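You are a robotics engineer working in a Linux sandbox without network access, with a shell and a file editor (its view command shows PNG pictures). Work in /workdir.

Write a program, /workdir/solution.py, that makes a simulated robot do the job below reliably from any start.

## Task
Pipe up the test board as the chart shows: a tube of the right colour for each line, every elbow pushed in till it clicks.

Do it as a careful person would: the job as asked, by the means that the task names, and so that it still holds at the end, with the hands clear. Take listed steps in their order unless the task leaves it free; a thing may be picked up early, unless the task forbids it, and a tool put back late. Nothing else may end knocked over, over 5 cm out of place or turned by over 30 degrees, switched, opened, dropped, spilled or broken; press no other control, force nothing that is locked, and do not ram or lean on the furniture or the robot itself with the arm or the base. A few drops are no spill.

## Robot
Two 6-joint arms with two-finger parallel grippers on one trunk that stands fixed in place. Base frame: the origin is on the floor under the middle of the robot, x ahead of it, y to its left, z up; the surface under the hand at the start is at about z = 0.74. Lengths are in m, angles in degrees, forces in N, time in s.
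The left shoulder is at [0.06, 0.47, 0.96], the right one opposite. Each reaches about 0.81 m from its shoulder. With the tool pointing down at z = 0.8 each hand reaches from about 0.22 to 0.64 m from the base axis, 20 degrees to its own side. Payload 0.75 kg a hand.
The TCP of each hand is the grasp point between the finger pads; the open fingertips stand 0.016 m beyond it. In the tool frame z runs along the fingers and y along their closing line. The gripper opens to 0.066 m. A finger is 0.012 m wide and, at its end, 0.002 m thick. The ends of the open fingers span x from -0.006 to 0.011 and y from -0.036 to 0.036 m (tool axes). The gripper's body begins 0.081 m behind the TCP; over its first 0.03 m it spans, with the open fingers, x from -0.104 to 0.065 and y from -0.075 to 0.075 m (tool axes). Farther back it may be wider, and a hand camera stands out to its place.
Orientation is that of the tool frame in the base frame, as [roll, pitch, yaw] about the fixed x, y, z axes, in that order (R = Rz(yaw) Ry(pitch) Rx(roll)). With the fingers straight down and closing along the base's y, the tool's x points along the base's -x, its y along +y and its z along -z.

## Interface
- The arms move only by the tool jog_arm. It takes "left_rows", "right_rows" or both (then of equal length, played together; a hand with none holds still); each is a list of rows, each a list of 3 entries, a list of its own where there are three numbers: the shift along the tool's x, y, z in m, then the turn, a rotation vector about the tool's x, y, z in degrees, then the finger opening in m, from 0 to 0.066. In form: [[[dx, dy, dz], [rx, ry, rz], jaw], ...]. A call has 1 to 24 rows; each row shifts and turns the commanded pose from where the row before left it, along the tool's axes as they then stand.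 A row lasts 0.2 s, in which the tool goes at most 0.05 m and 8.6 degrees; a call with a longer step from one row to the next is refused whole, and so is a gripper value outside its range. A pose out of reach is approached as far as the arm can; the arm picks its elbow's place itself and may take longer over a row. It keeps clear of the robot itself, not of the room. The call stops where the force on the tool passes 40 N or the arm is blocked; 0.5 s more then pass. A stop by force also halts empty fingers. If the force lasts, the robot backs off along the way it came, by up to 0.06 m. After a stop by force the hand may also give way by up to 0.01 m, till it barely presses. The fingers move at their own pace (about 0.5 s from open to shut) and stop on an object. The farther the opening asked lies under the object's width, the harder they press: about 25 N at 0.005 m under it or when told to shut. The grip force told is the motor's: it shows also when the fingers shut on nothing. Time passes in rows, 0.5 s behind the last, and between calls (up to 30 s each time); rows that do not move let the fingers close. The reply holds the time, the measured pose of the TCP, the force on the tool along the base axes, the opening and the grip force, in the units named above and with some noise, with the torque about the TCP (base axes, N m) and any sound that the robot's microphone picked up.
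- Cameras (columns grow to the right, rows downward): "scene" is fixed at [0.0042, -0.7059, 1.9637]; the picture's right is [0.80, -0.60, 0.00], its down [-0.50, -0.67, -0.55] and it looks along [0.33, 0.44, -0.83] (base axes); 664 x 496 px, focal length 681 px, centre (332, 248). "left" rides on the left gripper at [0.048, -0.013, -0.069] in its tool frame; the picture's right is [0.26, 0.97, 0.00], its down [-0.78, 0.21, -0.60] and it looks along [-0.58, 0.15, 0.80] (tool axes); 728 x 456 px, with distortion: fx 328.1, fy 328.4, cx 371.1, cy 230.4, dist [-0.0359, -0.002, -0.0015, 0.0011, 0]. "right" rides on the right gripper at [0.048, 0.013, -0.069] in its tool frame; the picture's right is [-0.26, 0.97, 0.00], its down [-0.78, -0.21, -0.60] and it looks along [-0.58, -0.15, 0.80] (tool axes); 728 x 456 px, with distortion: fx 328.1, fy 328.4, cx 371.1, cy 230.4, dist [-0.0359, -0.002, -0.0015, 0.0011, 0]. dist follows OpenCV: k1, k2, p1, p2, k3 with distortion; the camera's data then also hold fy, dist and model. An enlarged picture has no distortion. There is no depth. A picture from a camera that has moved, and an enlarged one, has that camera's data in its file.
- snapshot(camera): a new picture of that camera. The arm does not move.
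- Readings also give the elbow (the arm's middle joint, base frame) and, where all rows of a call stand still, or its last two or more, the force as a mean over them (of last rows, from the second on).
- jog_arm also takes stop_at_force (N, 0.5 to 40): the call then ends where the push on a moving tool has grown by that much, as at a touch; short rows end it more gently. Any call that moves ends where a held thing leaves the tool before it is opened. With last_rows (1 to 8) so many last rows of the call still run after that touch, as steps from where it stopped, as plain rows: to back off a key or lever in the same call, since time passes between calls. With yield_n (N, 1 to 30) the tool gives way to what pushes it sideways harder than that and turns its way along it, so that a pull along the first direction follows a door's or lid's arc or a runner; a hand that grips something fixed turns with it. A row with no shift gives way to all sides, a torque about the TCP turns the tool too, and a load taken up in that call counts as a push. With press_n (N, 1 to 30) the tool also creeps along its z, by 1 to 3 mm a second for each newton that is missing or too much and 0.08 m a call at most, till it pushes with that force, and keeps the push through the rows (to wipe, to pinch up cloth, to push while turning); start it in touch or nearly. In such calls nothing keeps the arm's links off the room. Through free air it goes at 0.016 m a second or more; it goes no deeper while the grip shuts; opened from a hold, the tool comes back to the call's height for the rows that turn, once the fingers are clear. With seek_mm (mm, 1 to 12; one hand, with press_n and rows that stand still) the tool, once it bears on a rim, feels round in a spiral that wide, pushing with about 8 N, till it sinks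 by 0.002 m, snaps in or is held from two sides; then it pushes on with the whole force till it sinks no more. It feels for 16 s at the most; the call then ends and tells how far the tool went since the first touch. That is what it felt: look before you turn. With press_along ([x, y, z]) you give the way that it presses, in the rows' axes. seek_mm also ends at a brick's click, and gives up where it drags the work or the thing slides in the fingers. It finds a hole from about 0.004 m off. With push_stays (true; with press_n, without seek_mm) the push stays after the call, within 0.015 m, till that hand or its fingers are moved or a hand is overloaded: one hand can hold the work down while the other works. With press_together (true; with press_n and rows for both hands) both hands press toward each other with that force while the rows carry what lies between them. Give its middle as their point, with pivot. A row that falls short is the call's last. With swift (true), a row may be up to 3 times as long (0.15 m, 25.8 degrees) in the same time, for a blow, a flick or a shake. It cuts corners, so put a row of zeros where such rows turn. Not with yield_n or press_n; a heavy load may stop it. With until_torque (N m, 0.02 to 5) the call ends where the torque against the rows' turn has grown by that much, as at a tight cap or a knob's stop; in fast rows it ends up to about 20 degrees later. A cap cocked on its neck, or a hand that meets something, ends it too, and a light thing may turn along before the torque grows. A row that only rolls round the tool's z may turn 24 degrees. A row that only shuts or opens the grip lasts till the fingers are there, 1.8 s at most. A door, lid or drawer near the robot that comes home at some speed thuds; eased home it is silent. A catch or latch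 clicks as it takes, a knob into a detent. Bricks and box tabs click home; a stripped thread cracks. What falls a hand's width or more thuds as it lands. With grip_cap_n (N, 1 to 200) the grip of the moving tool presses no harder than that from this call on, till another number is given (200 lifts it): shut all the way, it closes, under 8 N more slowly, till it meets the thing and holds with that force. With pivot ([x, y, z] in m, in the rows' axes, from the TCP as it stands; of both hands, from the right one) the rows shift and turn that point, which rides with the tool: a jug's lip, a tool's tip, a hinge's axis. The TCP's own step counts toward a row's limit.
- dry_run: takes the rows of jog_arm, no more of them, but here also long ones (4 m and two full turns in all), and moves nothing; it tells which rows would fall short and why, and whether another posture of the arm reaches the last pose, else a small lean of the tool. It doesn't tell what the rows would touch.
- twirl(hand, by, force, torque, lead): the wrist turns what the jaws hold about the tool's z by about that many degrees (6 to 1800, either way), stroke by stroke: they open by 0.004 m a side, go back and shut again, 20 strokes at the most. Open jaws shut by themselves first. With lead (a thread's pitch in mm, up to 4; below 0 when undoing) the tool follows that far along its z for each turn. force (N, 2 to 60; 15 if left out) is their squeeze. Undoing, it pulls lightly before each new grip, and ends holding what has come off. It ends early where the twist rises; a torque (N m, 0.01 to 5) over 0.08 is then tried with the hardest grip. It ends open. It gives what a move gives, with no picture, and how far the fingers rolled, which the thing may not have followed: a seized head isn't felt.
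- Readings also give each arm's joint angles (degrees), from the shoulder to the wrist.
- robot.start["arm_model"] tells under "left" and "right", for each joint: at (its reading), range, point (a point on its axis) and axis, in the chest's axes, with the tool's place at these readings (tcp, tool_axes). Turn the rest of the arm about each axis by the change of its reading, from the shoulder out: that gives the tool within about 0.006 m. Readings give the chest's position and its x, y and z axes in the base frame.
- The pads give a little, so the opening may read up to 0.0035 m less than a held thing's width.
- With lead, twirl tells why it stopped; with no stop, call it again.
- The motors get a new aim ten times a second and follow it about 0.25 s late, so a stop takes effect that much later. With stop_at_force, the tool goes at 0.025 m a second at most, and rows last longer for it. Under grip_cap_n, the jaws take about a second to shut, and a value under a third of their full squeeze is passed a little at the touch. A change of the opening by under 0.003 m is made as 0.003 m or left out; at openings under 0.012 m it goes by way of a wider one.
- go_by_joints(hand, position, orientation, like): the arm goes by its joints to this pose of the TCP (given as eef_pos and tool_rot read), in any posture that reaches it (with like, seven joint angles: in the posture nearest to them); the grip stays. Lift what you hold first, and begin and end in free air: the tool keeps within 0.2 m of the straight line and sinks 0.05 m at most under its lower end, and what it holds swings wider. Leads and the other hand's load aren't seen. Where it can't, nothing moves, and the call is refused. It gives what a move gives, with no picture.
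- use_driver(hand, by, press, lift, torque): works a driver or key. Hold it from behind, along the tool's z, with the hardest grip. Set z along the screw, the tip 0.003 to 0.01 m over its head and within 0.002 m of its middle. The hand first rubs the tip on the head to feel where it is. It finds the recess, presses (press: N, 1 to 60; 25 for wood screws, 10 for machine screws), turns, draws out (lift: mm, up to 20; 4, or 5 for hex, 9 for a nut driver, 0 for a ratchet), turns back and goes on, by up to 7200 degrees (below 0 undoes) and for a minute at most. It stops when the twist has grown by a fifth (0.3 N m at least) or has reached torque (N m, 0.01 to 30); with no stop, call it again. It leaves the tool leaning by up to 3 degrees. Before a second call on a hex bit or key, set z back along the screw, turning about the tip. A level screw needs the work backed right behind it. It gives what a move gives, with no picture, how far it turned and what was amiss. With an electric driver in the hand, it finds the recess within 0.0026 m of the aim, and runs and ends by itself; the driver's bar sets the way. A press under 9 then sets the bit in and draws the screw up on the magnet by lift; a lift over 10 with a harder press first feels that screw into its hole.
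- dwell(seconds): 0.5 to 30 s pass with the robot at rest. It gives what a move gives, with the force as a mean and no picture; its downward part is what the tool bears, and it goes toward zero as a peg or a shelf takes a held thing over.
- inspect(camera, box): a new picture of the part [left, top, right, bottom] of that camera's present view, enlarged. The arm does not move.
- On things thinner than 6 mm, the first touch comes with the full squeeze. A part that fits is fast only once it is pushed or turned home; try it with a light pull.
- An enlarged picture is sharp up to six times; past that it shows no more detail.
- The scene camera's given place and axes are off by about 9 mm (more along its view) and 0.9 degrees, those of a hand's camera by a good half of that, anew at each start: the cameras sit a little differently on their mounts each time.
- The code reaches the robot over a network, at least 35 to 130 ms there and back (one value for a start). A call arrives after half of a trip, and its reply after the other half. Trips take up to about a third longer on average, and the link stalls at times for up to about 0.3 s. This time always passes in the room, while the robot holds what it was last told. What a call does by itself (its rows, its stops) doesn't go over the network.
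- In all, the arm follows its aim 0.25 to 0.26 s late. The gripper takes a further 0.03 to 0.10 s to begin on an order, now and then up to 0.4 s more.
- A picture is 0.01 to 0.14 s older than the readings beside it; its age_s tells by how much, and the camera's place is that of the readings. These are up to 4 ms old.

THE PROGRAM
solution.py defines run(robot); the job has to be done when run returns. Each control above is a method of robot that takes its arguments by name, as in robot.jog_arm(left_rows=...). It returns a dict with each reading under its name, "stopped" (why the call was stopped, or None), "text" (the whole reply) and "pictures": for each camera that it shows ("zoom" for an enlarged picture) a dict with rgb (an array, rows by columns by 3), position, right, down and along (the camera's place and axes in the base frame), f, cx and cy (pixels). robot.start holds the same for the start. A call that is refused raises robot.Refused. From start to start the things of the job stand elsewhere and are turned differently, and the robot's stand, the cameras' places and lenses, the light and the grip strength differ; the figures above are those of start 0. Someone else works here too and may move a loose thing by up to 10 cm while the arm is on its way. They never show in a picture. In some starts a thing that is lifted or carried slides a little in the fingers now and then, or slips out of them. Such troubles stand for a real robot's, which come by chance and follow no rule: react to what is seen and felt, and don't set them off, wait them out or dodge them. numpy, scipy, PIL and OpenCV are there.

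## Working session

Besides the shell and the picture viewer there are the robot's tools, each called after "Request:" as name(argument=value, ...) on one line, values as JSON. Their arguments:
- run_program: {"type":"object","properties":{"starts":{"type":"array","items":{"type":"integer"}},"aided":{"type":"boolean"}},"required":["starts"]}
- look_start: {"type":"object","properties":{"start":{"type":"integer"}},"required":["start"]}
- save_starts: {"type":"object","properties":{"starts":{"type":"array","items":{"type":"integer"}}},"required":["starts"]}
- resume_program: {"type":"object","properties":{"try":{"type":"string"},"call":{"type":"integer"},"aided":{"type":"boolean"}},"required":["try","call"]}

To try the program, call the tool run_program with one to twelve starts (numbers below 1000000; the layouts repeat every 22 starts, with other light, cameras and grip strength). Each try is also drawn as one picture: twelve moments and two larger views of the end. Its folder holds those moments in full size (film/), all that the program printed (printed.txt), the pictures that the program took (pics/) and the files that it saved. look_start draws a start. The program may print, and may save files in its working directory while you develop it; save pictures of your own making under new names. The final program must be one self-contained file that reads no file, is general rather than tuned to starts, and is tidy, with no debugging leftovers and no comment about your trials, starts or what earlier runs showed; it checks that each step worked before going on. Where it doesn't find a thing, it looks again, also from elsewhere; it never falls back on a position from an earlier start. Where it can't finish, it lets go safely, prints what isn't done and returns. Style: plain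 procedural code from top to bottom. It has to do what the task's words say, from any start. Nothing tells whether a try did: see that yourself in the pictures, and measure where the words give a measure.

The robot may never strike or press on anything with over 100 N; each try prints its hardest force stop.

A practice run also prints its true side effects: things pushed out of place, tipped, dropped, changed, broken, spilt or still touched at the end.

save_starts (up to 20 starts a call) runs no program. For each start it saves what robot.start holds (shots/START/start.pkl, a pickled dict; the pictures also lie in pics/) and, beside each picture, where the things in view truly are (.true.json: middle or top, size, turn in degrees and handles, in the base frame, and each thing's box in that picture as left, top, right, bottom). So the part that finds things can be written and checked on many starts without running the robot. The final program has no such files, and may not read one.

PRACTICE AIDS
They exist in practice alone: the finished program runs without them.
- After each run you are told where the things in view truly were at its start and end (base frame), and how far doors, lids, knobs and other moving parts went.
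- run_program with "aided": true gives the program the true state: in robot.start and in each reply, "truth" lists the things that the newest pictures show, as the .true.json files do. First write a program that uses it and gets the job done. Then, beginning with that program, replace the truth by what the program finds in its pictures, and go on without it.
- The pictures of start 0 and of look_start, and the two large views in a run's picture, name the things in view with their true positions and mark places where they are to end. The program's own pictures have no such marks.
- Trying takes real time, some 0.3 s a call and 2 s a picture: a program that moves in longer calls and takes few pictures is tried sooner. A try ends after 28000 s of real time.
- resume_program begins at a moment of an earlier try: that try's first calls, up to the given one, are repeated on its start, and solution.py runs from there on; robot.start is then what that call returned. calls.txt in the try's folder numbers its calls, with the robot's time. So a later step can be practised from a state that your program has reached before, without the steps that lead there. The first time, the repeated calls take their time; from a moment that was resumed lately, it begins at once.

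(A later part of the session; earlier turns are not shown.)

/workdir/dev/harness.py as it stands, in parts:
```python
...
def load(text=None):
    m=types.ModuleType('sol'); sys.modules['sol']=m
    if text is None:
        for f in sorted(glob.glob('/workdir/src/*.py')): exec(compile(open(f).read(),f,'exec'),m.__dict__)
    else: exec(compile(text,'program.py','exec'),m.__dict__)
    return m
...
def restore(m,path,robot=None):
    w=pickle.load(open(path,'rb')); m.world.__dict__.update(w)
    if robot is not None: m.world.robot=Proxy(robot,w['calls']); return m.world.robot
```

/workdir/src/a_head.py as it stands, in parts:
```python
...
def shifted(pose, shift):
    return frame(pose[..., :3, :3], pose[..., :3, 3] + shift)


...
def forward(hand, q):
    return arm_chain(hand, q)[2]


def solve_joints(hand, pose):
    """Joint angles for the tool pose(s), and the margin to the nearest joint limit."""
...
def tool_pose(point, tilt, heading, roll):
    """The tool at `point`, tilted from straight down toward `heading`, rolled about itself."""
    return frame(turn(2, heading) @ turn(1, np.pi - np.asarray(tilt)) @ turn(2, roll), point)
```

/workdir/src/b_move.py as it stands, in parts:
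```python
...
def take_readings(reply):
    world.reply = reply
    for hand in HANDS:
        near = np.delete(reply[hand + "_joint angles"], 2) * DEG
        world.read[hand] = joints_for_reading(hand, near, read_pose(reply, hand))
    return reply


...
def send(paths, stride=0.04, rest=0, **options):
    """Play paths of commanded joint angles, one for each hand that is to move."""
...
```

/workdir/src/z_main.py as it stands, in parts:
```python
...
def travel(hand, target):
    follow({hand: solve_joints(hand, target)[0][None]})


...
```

View /workdir/tmp/s1.png

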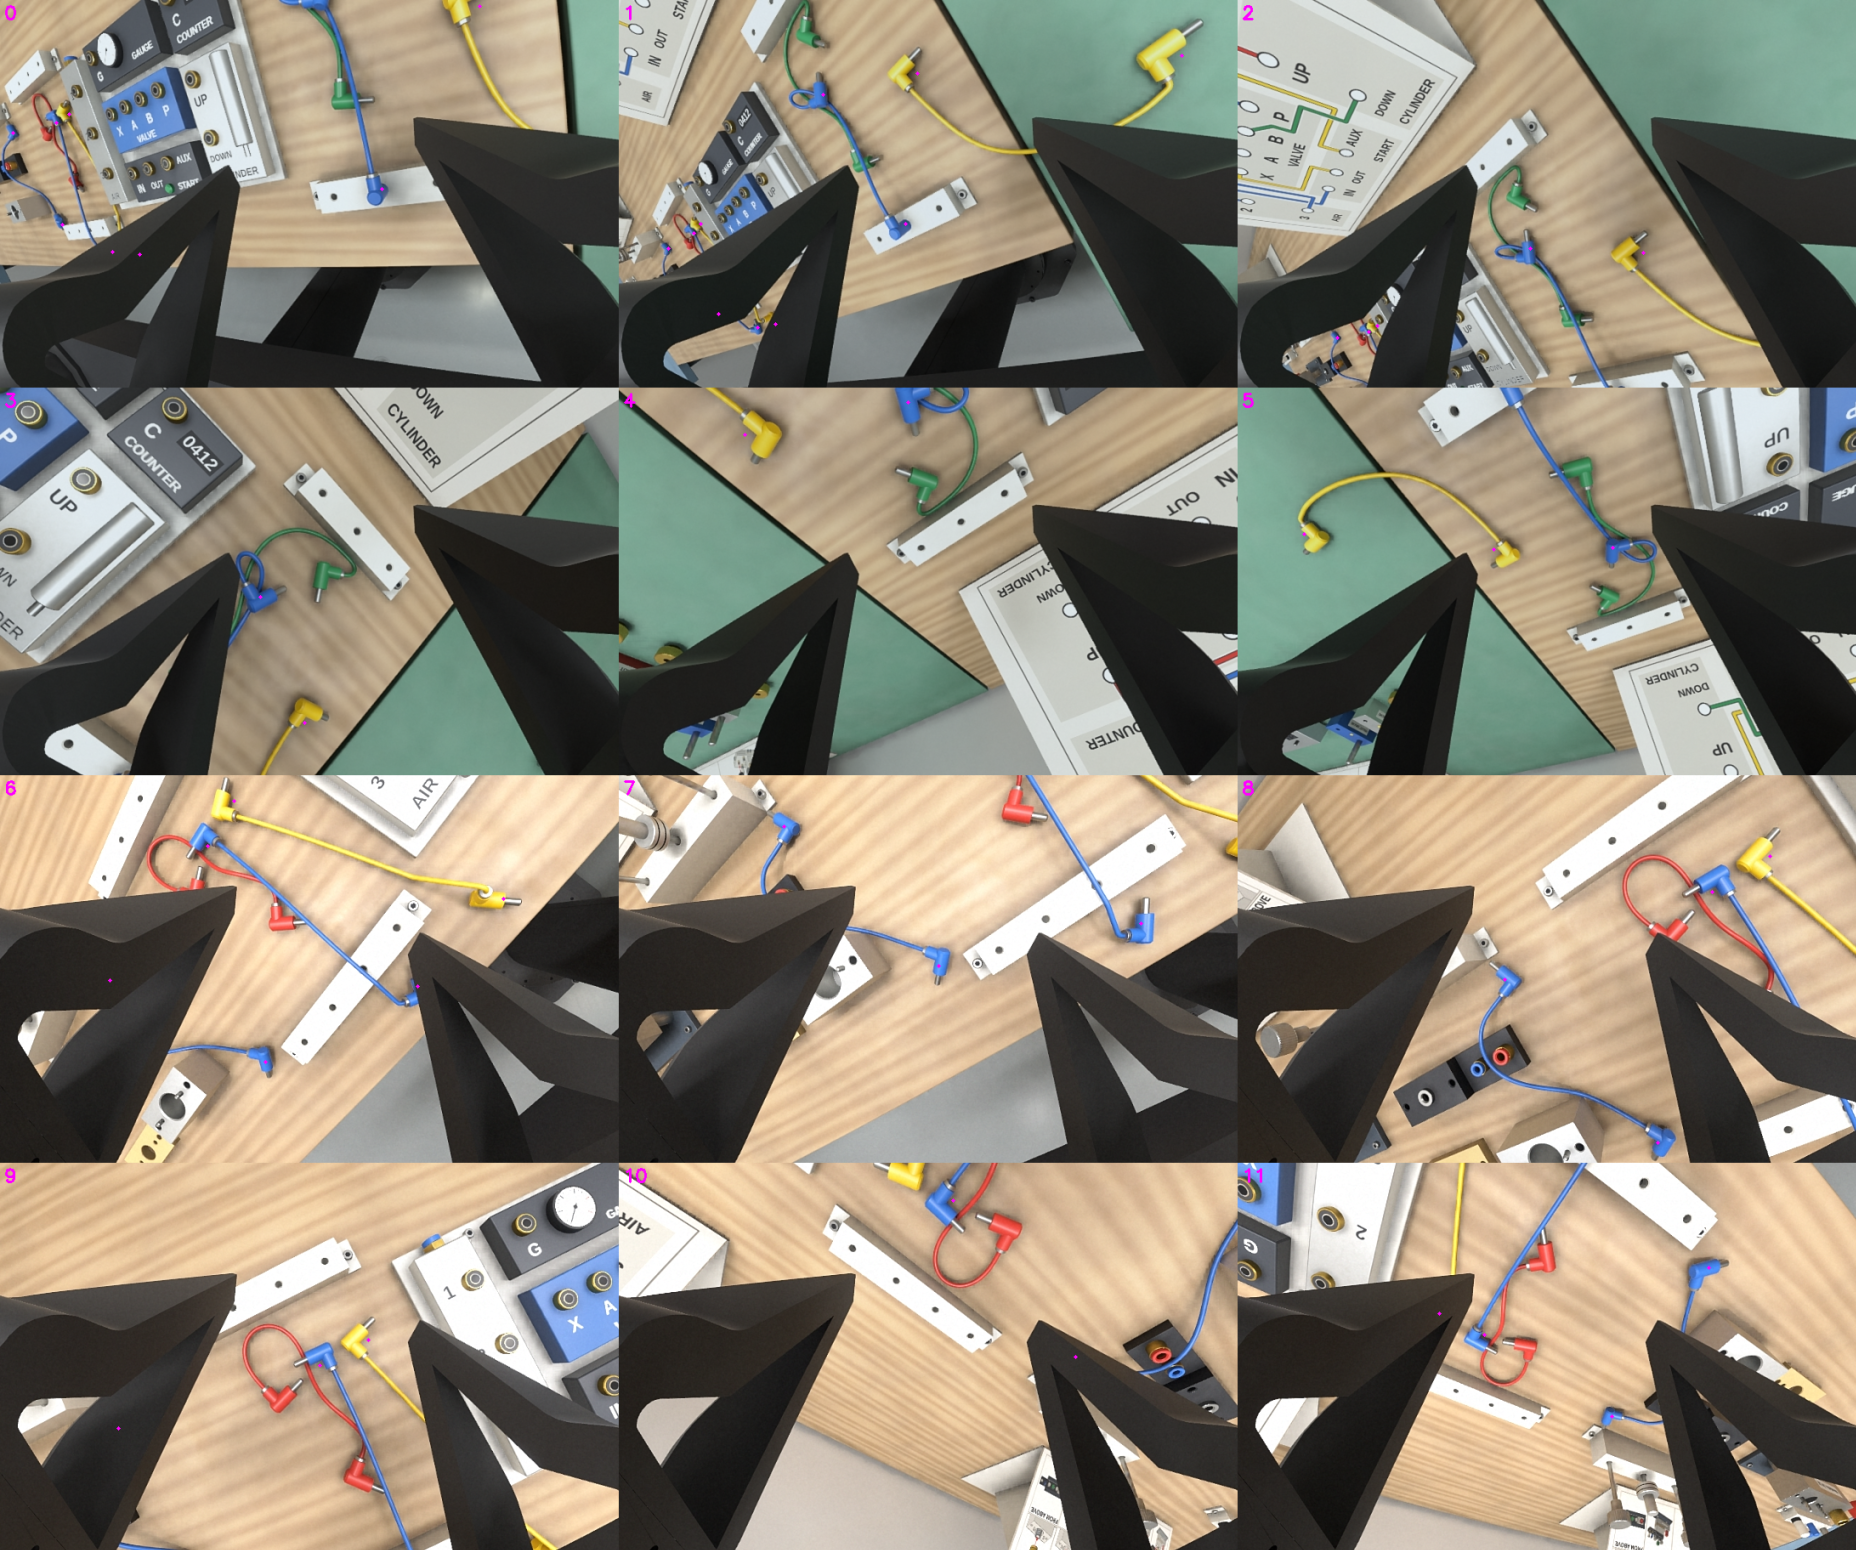

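```bash
cd /workdir; cat > solution.py <<'E'
import sys; sys.path.insert(0,'/workdir/dev')
from harness import *
def run(robot):
    m=load(); globals().update({k:v for k,v in m.__dict__.items() if k!='run' and not k.startswith('__')})
    P=restore(m,'/workdir/runs/006_start3/calib.pkl',robot); take_readings(robot.start)
    h='right'; log=[]
    def rec(tag): log.append((tag,world.reply['t'],world.command[h].copy(),world.read[h].copy(),np.array(world.reply['right_joint angles']),world.reply['right_ft_force']))
    for M in (tool_pose([0.45,-0.05,0.87],30*DEG,47*DEG,20*DEG),tool_pose([0.42,-0.3,0.80],5*DEG,25*DEG,160*DEG)):
        travel(h,shifted(M,[0,0,0.1])); travel(h,M); rec('go')
        for i in range(6): send({h:world.command[h][None]}); rec('zero')
        for i in range(3): take_readings(P.dwell(seconds=0.7)); rec('dwell')
        C=forward(h,world.command[h])
        for ax in (2,0):
          for step in [1]*10+[-1]*20+[1]*10:
            C=shifted(C,np.eye(3)[ax]*step*0.001); send({h:solve_joints(h,C)[0][None]}); rec('step')
    pickle.dump(log,open('log.pkl','wb'))
E
```

```text
(no output)
```

Request:
resume_program(try="006_start3", call=44)

```text
start 3: the program ran to its end; ended at 230 s after 182 calls; force stops 0; side effects: none; picture: runs/007_start3/film.png
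truly, at the start (base frame, m): blue air tube middle [0.366, 0.219, 0.754]; blue elbow middle [0.267, 0.232, 0.753], turned -97.0 degrees; blue elbow middle [0.495, 0.209, 0.746], turned 166.0 degrees; blue air tube middle [0.64, -0.257, 0.743]; blue elbow middle [0.588, -0.142, 0.746], turned -179.0 degrees; blue elbow middle [0.624, -0.33, 0.747], turned 141.0 degrees; blue air tube middle [0.632, 0.353, 0.747]; blue elbow middle [0.513, 0.352, 0.747], turned 127.0 degrees; blue elbow middle [0.675, 0.383, 0.748], turned 177.0 degrees; yellow air tube middle [0.391, 0.128, 0.744]; yellow elbow middle [0.284, 0.112, 0.746], turned -151.0 degrees; yellow elbow middle [0.491, 0.158, 0.746], turned -92.0 degrees; yellow air tube middle [0.402, -0.384, 0.755]; yellow elbow middle [0.353, -0.372, 0.746], turned 150.0 degrees; yellow elbow middle [0.525, -0.387, 0.746], turned -180.0 degrees; red air tube middle [0.462, 0.323, 0.751]
truly, at the end (base frame, m): blue air tube middle [0.366, 0.219, 0.754]; blue elbow middle [0.267, 0.232, 0.753], turned -97.0 degrees; blue elbow middle [0.495, 0.209, 0.746], turned 166.0 degrees; blue air tube middle [0.64, -0.257, 0.743]; blue elbow middle [0.588, -0.142, 0.746], turned -179.0 degrees; blue elbow middle [0.624, -0.33, 0.747], turned 141.0 degrees; blue air tube middle [0.632, 0.353, 0.747]; blue elbow middle [0.513, 0.352, 0.747], turned 127.0 degrees; blue elbow middle [0.675, 0.383, 0.748], turned 177.0 degrees; yellow air tube middle [0.391, 0.128, 0.744]; yellow elbow middle [0.284, 0.112, 0.746], turned -151.0 degrees; yellow elbow middle [0.491, 0.158, 0.746], turned -92.0 degrees; yellow air tube middle [0.402, -0.384, 0.755]; yellow elbow middle [0.353, -0.372, 0.746], turned 150.0 degrees; yellow elbow middle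 [0.525, -0.387, 0.746], turned -180.0 degrees; red air tube middle [0.462, 0.323, 0.751]
```

```bash
cd /workdir; ls; ls src dev runs; wc -l src/*.py dev/*.py; cat src/a_head.py src/b_move.py
```

```text
dev
pics
runs
sheet.py
shots
solution.py
src
start0
tmp
dev:
P.pkl
__pycache__
armfit.py
armfit2.py
ba.py
harness.py
kin.py
obs.pkl
obs2.pkl
plot.py
ports.py
vis.py

runs:
002_start1
003_start0
004_start0
004_start3
004_start5
005_start3
006_start10
006_start12
006_start14
006_start3
007_start3

src:
a_head.py
b_move.py
c_camera.py
d_board.py
z_main.py
  141 src/a_head.py
  138 src/b_move.py
   78 src/c_camera.py
  152 src/d_board.py
   29 src/z_main.py
   23 dev/armfit.py
   24 dev/armfit2.py
   17 dev/ba.py
   28 dev/harness.py
   55 dev/kin.py
   16 dev/plot.py
   69 dev/ports.py
   17 dev/vis.py
  787 total
from types import SimpleNamespace as Record

import cv2
import numpy as np
from scipy import ndimage
from scipy.spatial.transform import Rotation

cv2.setNumThreads(1)
DEG = np.pi / 180
HANDS = ("left", "right")
OTHER = {"left": "right", "right": "left"}
UP = np.array([0.0, 0.0, 1.0])
world = Record()  # all that the program knows; filled by begin()


class Setback(Exception):
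    """A step did not work out; the caller makes things safe and tries again."""


# ---------------------------------------------------------------- geometry

def unit(v):
    return v / np.maximum(np.linalg.norm(v, axis=-1, keepdims=True), 1e-12)


def length(v):
    return np.linalg.norm(v, axis=-1)


def turn(axis, angle):
    """Rotation matrices about the x, y or z axis (0, 1, 2)."""
    angle = np.asarray(angle, float)
    i, j = (axis + 1) % 3, (axis + 2) % 3
    rot = np.zeros(angle.shape + (3, 3))
    rot[..., axis, axis] = 1
    rot[..., i, i] = rot[..., j, j] = np.cos(angle)
    rot[..., j, i] = np.sin(angle)
    rot[..., i, j] = -rot[..., j, i]
    return rot


def frame(rot=np.eye(3), origin=(0, 0, 0)):
    rot, origin = np.asarray(rot, float), np.asarray(origin, float)
    pose = np.zeros(np.broadcast_shapes(rot.shape[:-2], origin.shape[:-1]) + (4, 4))
    pose[..., :3, :3], pose[..., :3, 3], pose[..., 3, 3] = rot, origin, 1
    return pose


def inverse(pose):
    rot = np.swapaxes(pose[..., :3, :3], -1, -2)
    return frame(rot, -(rot @ pose[..., :3, 3:])[..., 0])


def place(pose, points):
    """Points given in the frame(s) `pose`, in the outer frame."""
    points = np.asarray(points, float)
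    if points.ndim == 1:
        return pose[..., :3, :3] @ points + pose[..., :3, 3]
    return points @ np.swapaxes(pose[..., :3, :3], -1, -2) + pose[..., None, :3, 3]


def shifted(pose, shift):
    return frame(pose[..., :3, :3], pose[..., :3, 3] + shift)


def nudge(v):
    """The frame(s) of a rotation vector v[:3] and a shift v[3:]."""
    return frame(Rotation.from_rotvec(v[..., :3]).as_matrix(), v[..., 3:6])


def rotvec(rot):
    return Rotation.from_matrix(rot).as_rotvec()


def misfit(a, b):
    """Distance and angle between two poses."""
    return length(a[:3, 3] - b[:3, 3]), length(rotvec(a[:3, :3].T @ b[:3, :3]))


def angle_between(a, b):
    return np.arccos(np.clip(np.sum(unit(a) * unit(b), axis=-1), -1, 1))


# ---------------------------------------------------------------- arm kinematics

SIDE = {"left": -1, "right": 1}
UPPER_ARM = np.array([0.05955, 0.0, 0.3])
FOREARM, WRIST_TO_TCP = 0.3, 0.1997
JOINT_LOW = np.array([-170, -100, 20, -168, 14, -170]) * DEG
JOINT_HIGH = np.array([170, 66, 170, 168, 121, 170]) * DEG


def arm_chain(hand, q):
    """The arm's middle joint, its wrist and the tool's pose at joint angles q."""
    side = SIDE[hand]
    base = turn(2, side * q[..., 0])
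    fore = base @ turn(1, q[..., 1] + q[..., 2])
    rot = fore @ turn(2, side * q[..., 3]) @ turn(1, q[..., 4]) @ turn(2, side * q[..., 5])
    middle = world.shoulder[hand] + base @ turn(1, q[..., 1]) @ UPPER_ARM
    wrist = middle + FOREARM * fore[..., 2]
    return middle, wrist, frame(rot, wrist + WRIST_TO_TCP * rot[..., 2])


def forward(hand, q):
    return arm_chain(hand, q)[2]


def solve_joints(hand, pose):
    """Joint angles for the tool pose(s), and the margin to the nearest joint limit."""
    side, upper = SIDE[hand], length(UPPER_ARM)
    kink = np.arctan2(UPPER_ARM[0], UPPER_ARM[2])
    wrist = pose[..., :3, 3] - WRIST_TO_TCP * pose[..., :3, 2] - world.shoulder[hand]
    cosine = (length(wrist) ** 2 - upper ** 2 - FOREARM ** 2) / (2 * upper * FOREARM)
    bend = np.arccos(np.clip(cosine, -1, 1))
    swing = np.arctan2(wrist[..., 1], wrist[..., 0])
    lean = (np.arctan2(length(wrist[..., :2]), wrist[..., 2])
            - np.arctan2(FOREARM * np.sin(bend), upper + FOREARM * np.cos(bend)))
    rest = np.swapaxes(turn(2, swing) @ turn(1, lean + bend), -1, -2) @ pose[..., :3, :3]
    q = np.stack([side * swing, lean - kink, bend + kink,
                  side * np.arctan2(rest[..., 1, 2], rest[..., 0, 2]),
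                  np.arccos(np.clip(rest[..., 2, 2], -1, 1)),
                  side * np.arctan2(rest[..., 2, 1], -rest[..., 2, 0])], axis=-1)
    read = q - world.offset[hand]
    margin = np.minimum(read - JOINT_LOW, JOINT_HIGH - read).min(axis=-1)
    return q, np.where(cosine > 1, -1.0, margin)


def joints_for_reading(hand, near, pose):
    """The joint readings near `near` that go with the finer reading of the tool's pose."""
    poses = forward(hand, near + np.vstack([np.zeros(6), 1e-5 * np.eye(6)]))
    poses = np.concatenate([poses, pose[None]])
    gaps = np.hstack([(poses[1:, :3, 3] - poses[0, :3, 3]) / 1e-4,
                      rotvec(poses[1:, :3, :3] @ poses[0, :3, :3].T) / (0.04 * DEG)])
    slope = gaps[:6].T / 1e-5
    return near + np.linalg.solve(slope.T @ slope + np.eye(6) / (0.1 * DEG) ** 2, slope.T @ gaps[6])


def tool_pose(point, tilt, heading, roll):
    """The tool at `point`, tilted from straight down toward `heading`, rolled about itself."""
    return frame(turn(2, heading) @ turn(1, np.pi - np.asarray(tilt)) @ turn(2, roll), point)


# ---------------------------------------------------------------- moving

JAW_OPEN = 0.066
STICTION = np.array([0.15, 0.85, 0.35, 0.15, 0.15, 0.2]) * DEG  # half of each joint's dead band


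def read_pose(reply, hand):
    rot = Rotation.from_euler("xyz", reply[hand + "_tool_rot"], degrees=True).as_matrix()
    return frame(rot, reply[hand + "_eef_pos"])


def take_readings(reply):
    world.reply = reply
    for hand in HANDS:
        near = np.delete(reply[hand + "_joint angles"], 2) * DEG
        world.read[hand] = joints_for_reading(hand, near, read_pose(reply, hand))
    return reply


def joints(hand):
    return world.read[hand] + world.offset[hand]


def tool(hand):
    """Where the tool truly is."""
    return forward(hand, joints(hand))


def opening(hand):
    return world.reply[hand + "_opening"]


def sag(hand, q):
    """How far a joint's command has to lead for the arm's weight alone."""
    reach = length(forward(hand, q)[..., :2, 3] - world.shoulder[hand][:2])
    lead = np.zeros(np.shape(q))
    lead[..., 1] = -(1.6 * reach - 0.3) * DEG
    return lead


def rows_between(poses, jaw):
    steps = inverse(poses[:-1]) @ poses[1:]
    return [[step[:3, 3].tolist(), (rotvec(step[:3, :3]) / DEG).tolist(), jaw] for step in steps]


def spread(hand, path, stride):
    """Commanded poses along a path of joint angles, eased and spaced for rows of `stride`."""
    fine = np.linspace(0, len(path) - 1, 24 * len(path))
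    dense = np.stack([np.interp(fine, np.arange(len(path)), column) for column in path.T], axis=1)
    poses = forward(hand, dense)
    steps = inverse(poses[:-1]) @ poses[1:]
    cost = np.maximum.reduce([length(steps[:, :3, 3]) / stride,
                              length(rotvec(steps[:, :3, :3])) / (7.5 * DEG),
                              np.abs(np.diff(dense, axis=0)).max(axis=1) / (12 * DEG)])
    return dense, np.concatenate([[0], np.cumsum(cost + 1e-9)])


def send(paths, stride=0.04, rest=0, **options):
    """Play paths of commanded joint angles, one for each hand that is to move."""
    spreads = {hand: spread(hand, np.vstack([world.command[hand], path]), stride)
               for hand, path in paths.items()}
    count = int(max(cost[-1] for _, cost in spreads.values()) * 1.05) + 1
    speed = np.concatenate([[0.5], np.ones(count - 1), [0.5]]) if count > 1 else np.ones(1)
    share = np.concatenate([[0], np.cumsum(speed) / speed.sum(), np.ones(rest)])
    plans = {hand: np.stack([np.interp(share * cost[-1], cost, column) for column in dense.T], axis=1)
             for hand, (dense, cost) in spreads.items()}
    for first in range(0, len(share) - 1, 24):
        parts = {hand: plan[first:first + 25] for hand, plan in plans.items()}
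        rows = {hand + "_rows": rows_between(forward(hand, part), world.jaw[hand])
                for hand, part in parts.items()}
        reply = take_readings(world.robot.jog_arm(**rows, **options))
        for hand, part in parts.items():
            world.command[hand] = part[-1]
            lost = misfit(forward(hand, part[-1]), forward(hand, world.read[hand]))
            if reply["stopped"] or lost[0] > 0.035 or lost[1] > 6 * DEG:
                world.command[hand] = world.read[hand] + sag(hand, world.read[hand])
        if reply["stopped"]:
            break
    return reply


def commands_for(hand, path):
    """Commands that bring the joints along `path` in spite of their weight and friction."""
    path = np.vstack([joints(hand), path])
    lead = world.command[hand] - world.read[hand] - sag(hand, path[0])
    commands = []
    for before, after in zip(path[:-1], path[1:]):
        step = after - before
        wanted = np.sign(step) * np.where(np.abs(step) > 2 * DEG, STICTION,
                                          np.maximum(np.sign(step) * lead, 0.8 * STICTION))
        lead = lead + np.minimum(np.abs(step) / (0.1 * DEG), 1) * (wanted - lead)
        commands.append(after - world.offset[hand] + sag(hand, after) + lead)
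    return np.array(commands)


def follow(paths, **options):
    """Move along paths of true joint angles."""
    reply = send({hand: commands_for(hand, path) for hand, path in paths.items()}, **options)
    if reply["stopped"]:
        raise Setback("the arm was stopped: " + reply["stopped"])


def straight(hand, target, start=None):
    """Joint angles along the straight way to a tool pose, or None where it cannot be gone."""
    start = tool(hand) if start is None else start
    distance, angle = misfit(start, target)
    share = np.linspace(0, 1, int(max(distance / 0.02, angle / (8 * DEG))) + 2)[:, None]
    rot = Rotation.from_rotvec(share * rotvec(start[:3, :3].T @ target[:3, :3])).as_matrix()
    poses = frame(start[:3, :3] @ rot, start[:3, 3] + share * (target[:3, 3] - start[:3, 3]))
    q, margin = solve_joints(hand, poses)
    if margin[1:].min() < min(margin[0], 0) - 3 * DEG or np.abs(np.diff(q, axis=0)).max() > 45 * DEG:
        return None
    return q[1:]


def glide(hand, target, **options):
    path = straight(hand, target)
    if path is None:
        raise Setback("a pose is out of reach")
    follow({hand: path}, **options)


def settle(hand, target, tolerance=0.0008, tries=5):
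    """Bring the fingertips to a pose in free air, correcting by the readings."""
    for _ in range(tries):
        distance, angle = misfit(tool(hand), target)
        if distance < tolerance and angle < 1.5 * DEG:
            break
        glide(hand, target, stride=0.015)
    return misfit(tool(hand), target)[0]


def set_jaw(hand, width, **options):
    world.jaw[hand] = float(width)
    rows = [[[0, 0, 0], [0, 0, 0], float(width)]] * 2
    return take_readings(world.robot.jog_arm(**{hand + "_rows": rows}, **options))
```

```bash
cd /workdir; cat src/c_camera.py src/d_board.py src/z_main.py dev/harness.py solution.py
```

```text
# ---------------------------------------------------------------- pictures

def nominal_mount(hand):
    side = SIDE[hand]
    right = unit(np.array([-0.2558 * side, 0.9667, 0.0]))
    along = unit(np.array([-0.5769, -0.1527 * side, 0.8024]))
    return frame(np.column_stack([right, np.cross(along, right), along]),
                 [0.0478, 0.01265 * side, -0.06935])


def given_pose(picture):
    u, _, v = np.linalg.svd(np.column_stack([picture["right"], picture["down"], picture["along"]]))
    return frame(u @ v, picture["position"])


def camera_at(hand, q):
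    return forward(hand, q) @ world.mount[hand]


def make_view(hand, picture):
    given = shifted(given_pose(picture), -world.camera_bias[hand])
    world.read[hand] = joints_for_reading(hand, world.read[hand], given @ inverse(nominal_mount(hand)))
    return Record(hand=hand, rgb=picture["rgb"], read=world.read[hand], pose=camera_at(hand, joints(hand)),
                  focal=np.array([picture["f"], picture.get("fy", picture["f"])]),
                  centre=np.array([picture["cx"], picture["cy"]]), dist=picture.get("dist"))


def project(view, points, pose=None):
    """Pixels of points in a view; `pose` puts the camera elsewhere."""
    local = place(inverse(view.pose if pose is None else pose), points)
    xy = local[..., :2] / np.maximum(local[..., 2:], 1e-3)
    if view.dist is not None:
        k1, k2, p1, p2, k3 = view.dist
        x, y = xy[..., 0], xy[..., 1]
        r = np.minimum(x * x + y * y, 3)
        gain = 1 + r * (k1 + r * (k2 + r * k3))
        xy = np.stack([x * gain + 2 * p1 * x * y + p2 * (r + 2 * x * x),
                       y * gain + p1 * (r + 2 * y * y) + 2 * p2 * x * y], axis=-1)
    return xy * view.focal + view.centre


def rays(view, pixels):
    xy = (np.asarray(pixels, float).reshape(-1, 2) - view.centre) / view.focal
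    if view.dist is not None and len(xy):
        xy = cv2.undistortPoints(xy[:, None], np.eye(3), np.asarray(view.dist, float))[:, 0]
    return unit(np.column_stack([xy, np.ones(len(xy))]) @ view.pose[:3, :3].T)


def in_picture(view, pixels, border=0):
    size = np.array(view.rgb.shape[1::-1])
    return np.all((pixels >= border) & (pixels <= size - 1 - border), axis=-1)


def snapshot(hand):
    return make_view(hand, world.robot.snapshot(camera=hand)["pictures"][hand])


def close_up(hand, point, radius):
    """An enlarged picture of what lies within `radius` of a point; None if it is out of view."""
    lens, camera = world.lens[hand], camera_at(hand, joints(hand))
    depth = place(inverse(camera), point)[2]
    size = np.array(lens.rgb.shape[1::-1])
    middle = project(lens, point, camera)
    if depth < 0.02 or not in_picture(lens, middle, 2):
        return None
    half = size * np.clip(radius * lens.focal[0] / depth / size[1], 1 / 12, 1 / 2)
    middle = np.clip(middle, half, size - half)
    box = np.concatenate([middle - half, middle + half]).round().astype(int).tolist()
    return make_view(hand, world.robot.inspect(camera=hand, box=box)["pictures"]["zoom"])


def flatten(view, plane, xs, ys, image=None):
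    """The picture as it lies on the x-y plane of the frame `plane`."""
    grid = np.stack([*np.meshgrid(xs, ys), np.zeros((len(ys), len(xs)))], axis=-1)
    pixels = project(view, place(plane, grid)).astype(np.float32)
    return cv2.remap(view.rgb if image is None else image, pixels[..., 0], pixels[..., 1], cv2.INTER_LINEAR)


# ---------------------------------------------------------------- the board, and calibration on it

# The ports' mouths in the board's frame: x to the right, y away from the robot.
PORTS = {name: np.array([x, y, 0]) / 1000 for name, (x, y) in {
    "1": (-109, 48), "2": (-109, -10), "3": (-109, -68), "G": (-49, 70), "C": (105, 74),
    "X": (-49, 0), "A": (-16, 0), "B": (17, 0), "P": (50, 0), "UP": (105, -6),
    "IN": (-49, -78), "OUT": (-13, -78), "AUX": (25, -78), "DOWN": (105, -66)}.items()}
PORT_POINTS = np.array(list(PORTS.values()))
TABLE_Z, PORT_HEIGHT = 0.74, 0.033


def find_rings(view, plane, half_x, half_y, step=0.0007):
    """Middles of the brass rings on a plane: concentric edges inside a yellow rim."""
    xs, ys = np.arange(-half_x, half_x, step), np.arange(-half_y, half_y, step)
    image = cv2.GaussianBlur(flatten(view, plane, xs, ys).astype(np.float32), (0, 0), 0.6)
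    dx, dy = cv2.Sobel(image, -1, 1, 0) / 8, cv2.Sobel(image, -1, 0, 1) / 8
    ones = np.ones(3, np.float32)
    xx, yy, xy = (dx * dx) @ ones, (dy * dy) @ ones, (dx * dy) @ ones
    power = xx + yy + 0.5 * cv2.GaussianBlur(xx + yy, (0, 0), 0.002 / step) + 6
    reach = int(0.009 / step)
    y, x = np.mgrid[-reach:reach + 1, -reach:reach + 1] * step * 1000
    radius, bearing = np.hypot(x, y), np.arctan2(y, x)
    weight = ((radius > 2.3) & (radius < 7.5)) / np.maximum(radius, 1)
    weight /= weight.sum()
    score = (cv2.filter2D((xx - yy) / power, -1, weight * np.cos(2 * bearing))
             + cv2.filter2D(2 * xy / power, -1, weight * np.sin(2 * bearing)))
    yellow = image @ np.float32([0.5, 0.5, -1]) / (image @ ones / 3 + 30)
    rim, core = (radius > 6.8) & (radius < 8.3), radius < 5.8
    brass = cv2.filter2D(yellow, -1, rim / rim.sum() - core / core.sum())
    peak = (score == cv2.dilate(score, np.ones((reach, reach)))) & (score > 0.28) & (brass > 0.04)
    i, j = np.nonzero(peak[1:-1, 1:-1])
    i, j = i + 1, j + 1
    across = (score[i, j + 1] - score[i, j - 1]) / (4 * score[i, j] - 2 * score[i, j + 1] - 2 * score[i, j - 1] + 1e-9)
    along = (score[i + 1, j] - score[i - 1, j]) / (4 * score[i, j] - 2 * score[i + 1, j] - 2 * score[i - 1, j] + 1e-9)
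    return np.column_stack([xs[j] + across * step, ys[i] + along * step, np.zeros(len(i))])


def match_ports(rings, max_shift, max_turn):
    """The best way to lay the ports over the rings: port numbers and ring numbers."""
    best, pairs = 0, ([], [])
    for angle in np.arange(-max_turn, max_turn + 1, 2) * DEG:
        for scale in (0.92, 0.96, 1, 1.04, 1.08):
            ports = scale * PORT_POINTS @ turn(2, angle).T
            shifts = (rings[:, None] - ports).reshape(-1, 3)
            shifts = shifts[length(shifts) < max_shift]
            if len(shifts):
                gaps = length((ports + shifts[:, None])[:, :, None] - rings)
                score = np.maximum(0, 1 - (gaps.min(axis=2) / 0.007) ** 2).sum(axis=1)
                if score.max() > best:
                    best, gaps = score.max(), gaps[score.argmax()]
                    found = np.nonzero(gaps.min(axis=1) < 0.007)[0]
                    pairs = found, gaps[found].argmin(axis=1)
    return pairs


def sight_ports(view, max_shift, max_turn):
    """Which ports a view shows and at which pixels; None if too few can be told."""
    rings = find_rings(view, world.board, 0.125 + max_shift, 0.1 + max_shift)
    ports, found = match_ports(rings, max_shift, max_turn)
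    if len(ports) < 6:
        return None
    lens = Record(focal=view.focal, centre=view.centre, dist=view.dist)
    return Record(hand=view.hand, read=view.read, lens=lens, ports=ports,
                  pixels=project(view, place(world.board, rings[found])))


def fit_calibration(sightings):
    """Fit the board's pose, the joints' zero errors and the cameras' seats to all sightings."""
    arm_spread = [1 * DEG, 0.6 * DEG, 0.8 * DEG, 2.5 * DEG, 2 * DEG, 2.5 * DEG] + [0.4 * DEG] * 3 + [0.005] * 3
    spread_of = np.array([0.3, 0.1, 0.1, 0.0007] + 2 * arm_spread)

    def unpack(x):
        board = frame(turn(2, x[..., 0] - np.pi / 2), x[..., 1:4] + [0.46, -0.03, TABLE_Z + PORT_HEIGHT])
        return board, {hand: (x[..., at:at + 6], nominal_mount(hand) @ nudge(x[..., at + 6:at + 12]))
                       for hand, at in zip(HANDS, (4, 16))}

    def errors(x):
        board, arms = unpack(x)
        return np.concatenate([
            project(seen.lens, place(board, PORT_POINTS[seen.ports]),
                    forward(seen.hand, seen.read + arms[seen.hand][0]) @ arms[seen.hand][1]) - seen.pixels
            for seen in sightings], axis=1)

    x = world.calibration
    for slack in (30, 10, 3, 1.5, 1, 1, 1):
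        error = errors(x + np.vstack([np.zeros(28), 1e-6 * np.eye(28)]))
        weight = np.repeat(1 / (1 + (length(error[0]) / slack) ** 2), 2) / 0.5 ** 2
        slope = (error[1:] - error[0]).reshape(28, -1) / 1e-6
        x = x - np.linalg.solve((slope * weight) @ slope.T + np.diag(spread_of ** -2),
                                (slope * weight) @ error[0].ravel() + x / spread_of ** 2)
    world.calibration = x
    world.board, arms = unpack(x)
    for hand in HANDS:
        world.offset[hand], world.mount[hand] = arms[hand]
    return np.median(length(errors(x[None])))


def aim_camera(hand, point, distance, tilt, heading, roll, pixel_up=0.3):
    """Tool pose(s) from which the hand's camera sees `point` ahead of the fingertips."""
    pose = tool_pose(np.zeros(3), tilt, heading, roll)
    camera = pose @ world.mount[hand]
    sight = unit(camera[..., :3, 2] - pixel_up * camera[..., :3, 1])
    return shifted(pose, point - np.asarray(distance)[..., None] * sight - camera[..., :3, 3])


def outward(hand, point):
    """The heading from a hand's shoulder to a point."""
    return np.arctan2(*(point - world.shoulder[hand])[1::-1])


def calibration_postures(hand, count):
    """Postures that look at the board and differ as much as they can in the wrist."""
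    draw = np.random.default_rng(0).uniform
    middle = world.board[:3, 3]
    poses = aim_camera(hand, middle, draw(0.24, 0.36, 1500), draw(0, 55, 1500) * DEG,
                       outward(hand, middle) + draw(-100, 100, 1500) * DEG, draw(-np.pi, np.pi, 1500))
    q, margin = solve_joints(hand, poses)
    sight = unit(middle - (poses @ world.mount[hand])[:, :3, 3])
    q = q[(margin > 10 * DEG) & (sight[:, 2] < -0.72) & (poses[:, 2, 3] > 0.93) & (poses[:, 0, 3] < middle[0] + 0.03)]
    chosen = [q[np.argmin(length(q[:, 3:] - [0, 70 * DEG, 0]))]]
    while len(chosen) < count:
        gaps = length((q[:, None] - chosen) * [2, 2, 2, 1.3, 1.3, 0.6]).min(axis=1)
        chosen.append(q[gaps.argmax()])
    return sorted(chosen, key=lambda angles: angles[5])


def calibrate():
    """Find the board and learn from its ports how far the arms' readings are off."""
    sightings = []
    for hand in HANDS:
        park(OTHER[hand])
        for dx, dy in ((0, 0), (0, 0.07), (0, -0.07), (-0.06, 0), (0.06, 0)):
            middle = world.board[:3, 3] + [dx, dy, 0]
            travel(hand, aim_camera(hand, middle, 0.33, 42 * DEG, outward(hand, middle), SIDE[hand] * 150 * DEG))
            seen = sight_ports(snapshot(hand), 0.14, 26)
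            if seen and len(seen.ports) >= 8:
                break
        else:
            raise Setback("the board was not found")
        sightings.append(seen)
        fit_calibration(sightings)
        postures = calibration_postures(hand, 9)
        for number, q in enumerate(postures if joints(hand)[5] < 0 else postures[::-1]):
            travel(hand, forward(hand, q))
            seen = sight_ports(snapshot(hand), 0.04 if number < 4 else 0.02, 8)
            if seen:
                sightings.append(seen)
                error = fit_calibration(sightings)
        if sum(seen.hand == hand for seen in sightings) < 6 or error > 1:
            raise Setback("the arms could not be calibrated on the board")


def park(hand):
    travel(hand, tool_pose([0.33, -0.42 * SIDE[hand], 1.02], 10 * DEG, 0, 0))


def travel(hand, target):
    follow({hand: solve_joints(hand, target)[0][None]})


def begin(robot):
    start = robot.start
    world.robot = robot
    world.shoulder = {hand: np.round(start["chest position"], 3) + start["arm_model"][hand]["point"][1] for hand in HANDS}
    world.offset = {hand: np.zeros(6) for hand in HANDS}
    world.mount = {hand: nominal_mount(hand) for hand in HANDS}
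    world.calibration = np.zeros(28)
    world.board = frame(turn(2, -np.pi / 2), [0.46, -0.03, TABLE_Z + PORT_HEIGHT])
    world.read = {}
    take_readings(start)
    world.command = dict(world.read)
    world.jaw = {hand: JAW_OPEN for hand in HANDS}
    world.camera_bias = {hand: start["pictures"][hand]["position"] - (tool(hand) @ world.mount[hand])[:3, 3]
                         for hand in HANDS}
    world.lens = {hand: make_view(hand, start["pictures"][hand]) for hand in HANDS}


def run(robot):
    begin(robot)
    calibrate()
"""Dev helpers: load the parts into one module, log calls, keep checkpoints."""
import glob, pickle, sys, time, types, traceback, os, copy
import numpy as np
np.set_printoptions(precision=4,suppress=True,linewidth=200)
def source(): return ''.join(open(f).read() for f in sorted(glob.glob('/workdir/src/*.py')))
def load(text=None):
    m=types.ModuleType('sol'); sys.modules['sol']=m
    if text is None:
        for f in sorted(glob.glob('/workdir/src/*.py')): exec(compile(open(f).read(),f,'exec'),m.__dict__)
    else: exec(compile(text,'program.py','exec'),m.__dict__)
    return m
class Proxy:
    def __init__(s,robot,base=0):
        s.robot=robot; s.start=robot.start; s.Refused=robot.Refused; s.n=base; s.f=open('log.txt','w',buffering=1); s.last=None; s.t=0
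    def say(s,*a): print(f'[{s.n} {s.t:.0f}s]',*a,file=s.f)
    def __getattr__(s,name):
        def call(**kw):
            r=getattr(s.robot,name)(**kw); s.n+=1; s.last=r; s.t=r.get('t',s.t)
            extra={k:v for k,v in r.items() if k not in('text','pictures','truth','t','taken') and v is not None and not k.startswith(('left_','right_','chest')) and 'allow a turn' not in k}
            if extra: s.say('   reply:',extra)
            return r
        return call
def save(m,name):
    w={k:v for k,v in m.world.__dict__.items() if k!='robot'}; w['calls']=m.world.robot.n
    pickle.dump(w,open(name,'wb'))
def restore(m,path,robot=None):
    w=pickle.load(open(path,'rb')); m.world.__dict__.update(w)
    if robot is not None: m.world.robot=Proxy(robot,w['calls']); return m.world.robot
import sys; sys.path.insert(0,'/workdir/dev')
from harness import *
def run(robot):
    m=load(); globals().update({k:v for k,v in m.__dict__.items() if k!='run' and not k.startswith('__')})
    P=restore(m,'/workdir/runs/006_start3/calib.pkl',robot); take_readings(robot.start)
    h='right'; log=[]
    def rec(tag): log.append((tag,world.reply['t'],world.command[h].copy(),world.read[h].copy(),np.array(world.reply['right_joint angles']),world.reply['right_ft_force']))
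    for M in (tool_pose([0.45,-0.05,0.87],30*DEG,47*DEG,20*DEG),tool_pose([0.42,-0.3,0.80],5*DEG,25*DEG,160*DEG)):
        travel(h,shifted(M,[0,0,0.1])); travel(h,M); rec('go')
        for i in range(6): send({h:world.command[h][None]}); rec('zero')
        for i in range(3): take_readings(P.dwell(seconds=0.7)); rec('dwell')
        C=forward(h,world.command[h])
        for ax in (2,0):
          for step in [1]*10+[-1]*20+[1]*10:
            C=shifted(C,np.eye(3)[ax]*step*0.001); send({h:solve_joints(h,C)[0][None]}); rec('step')
    pickle.dump(log,open('log.pkl','wb'))
```

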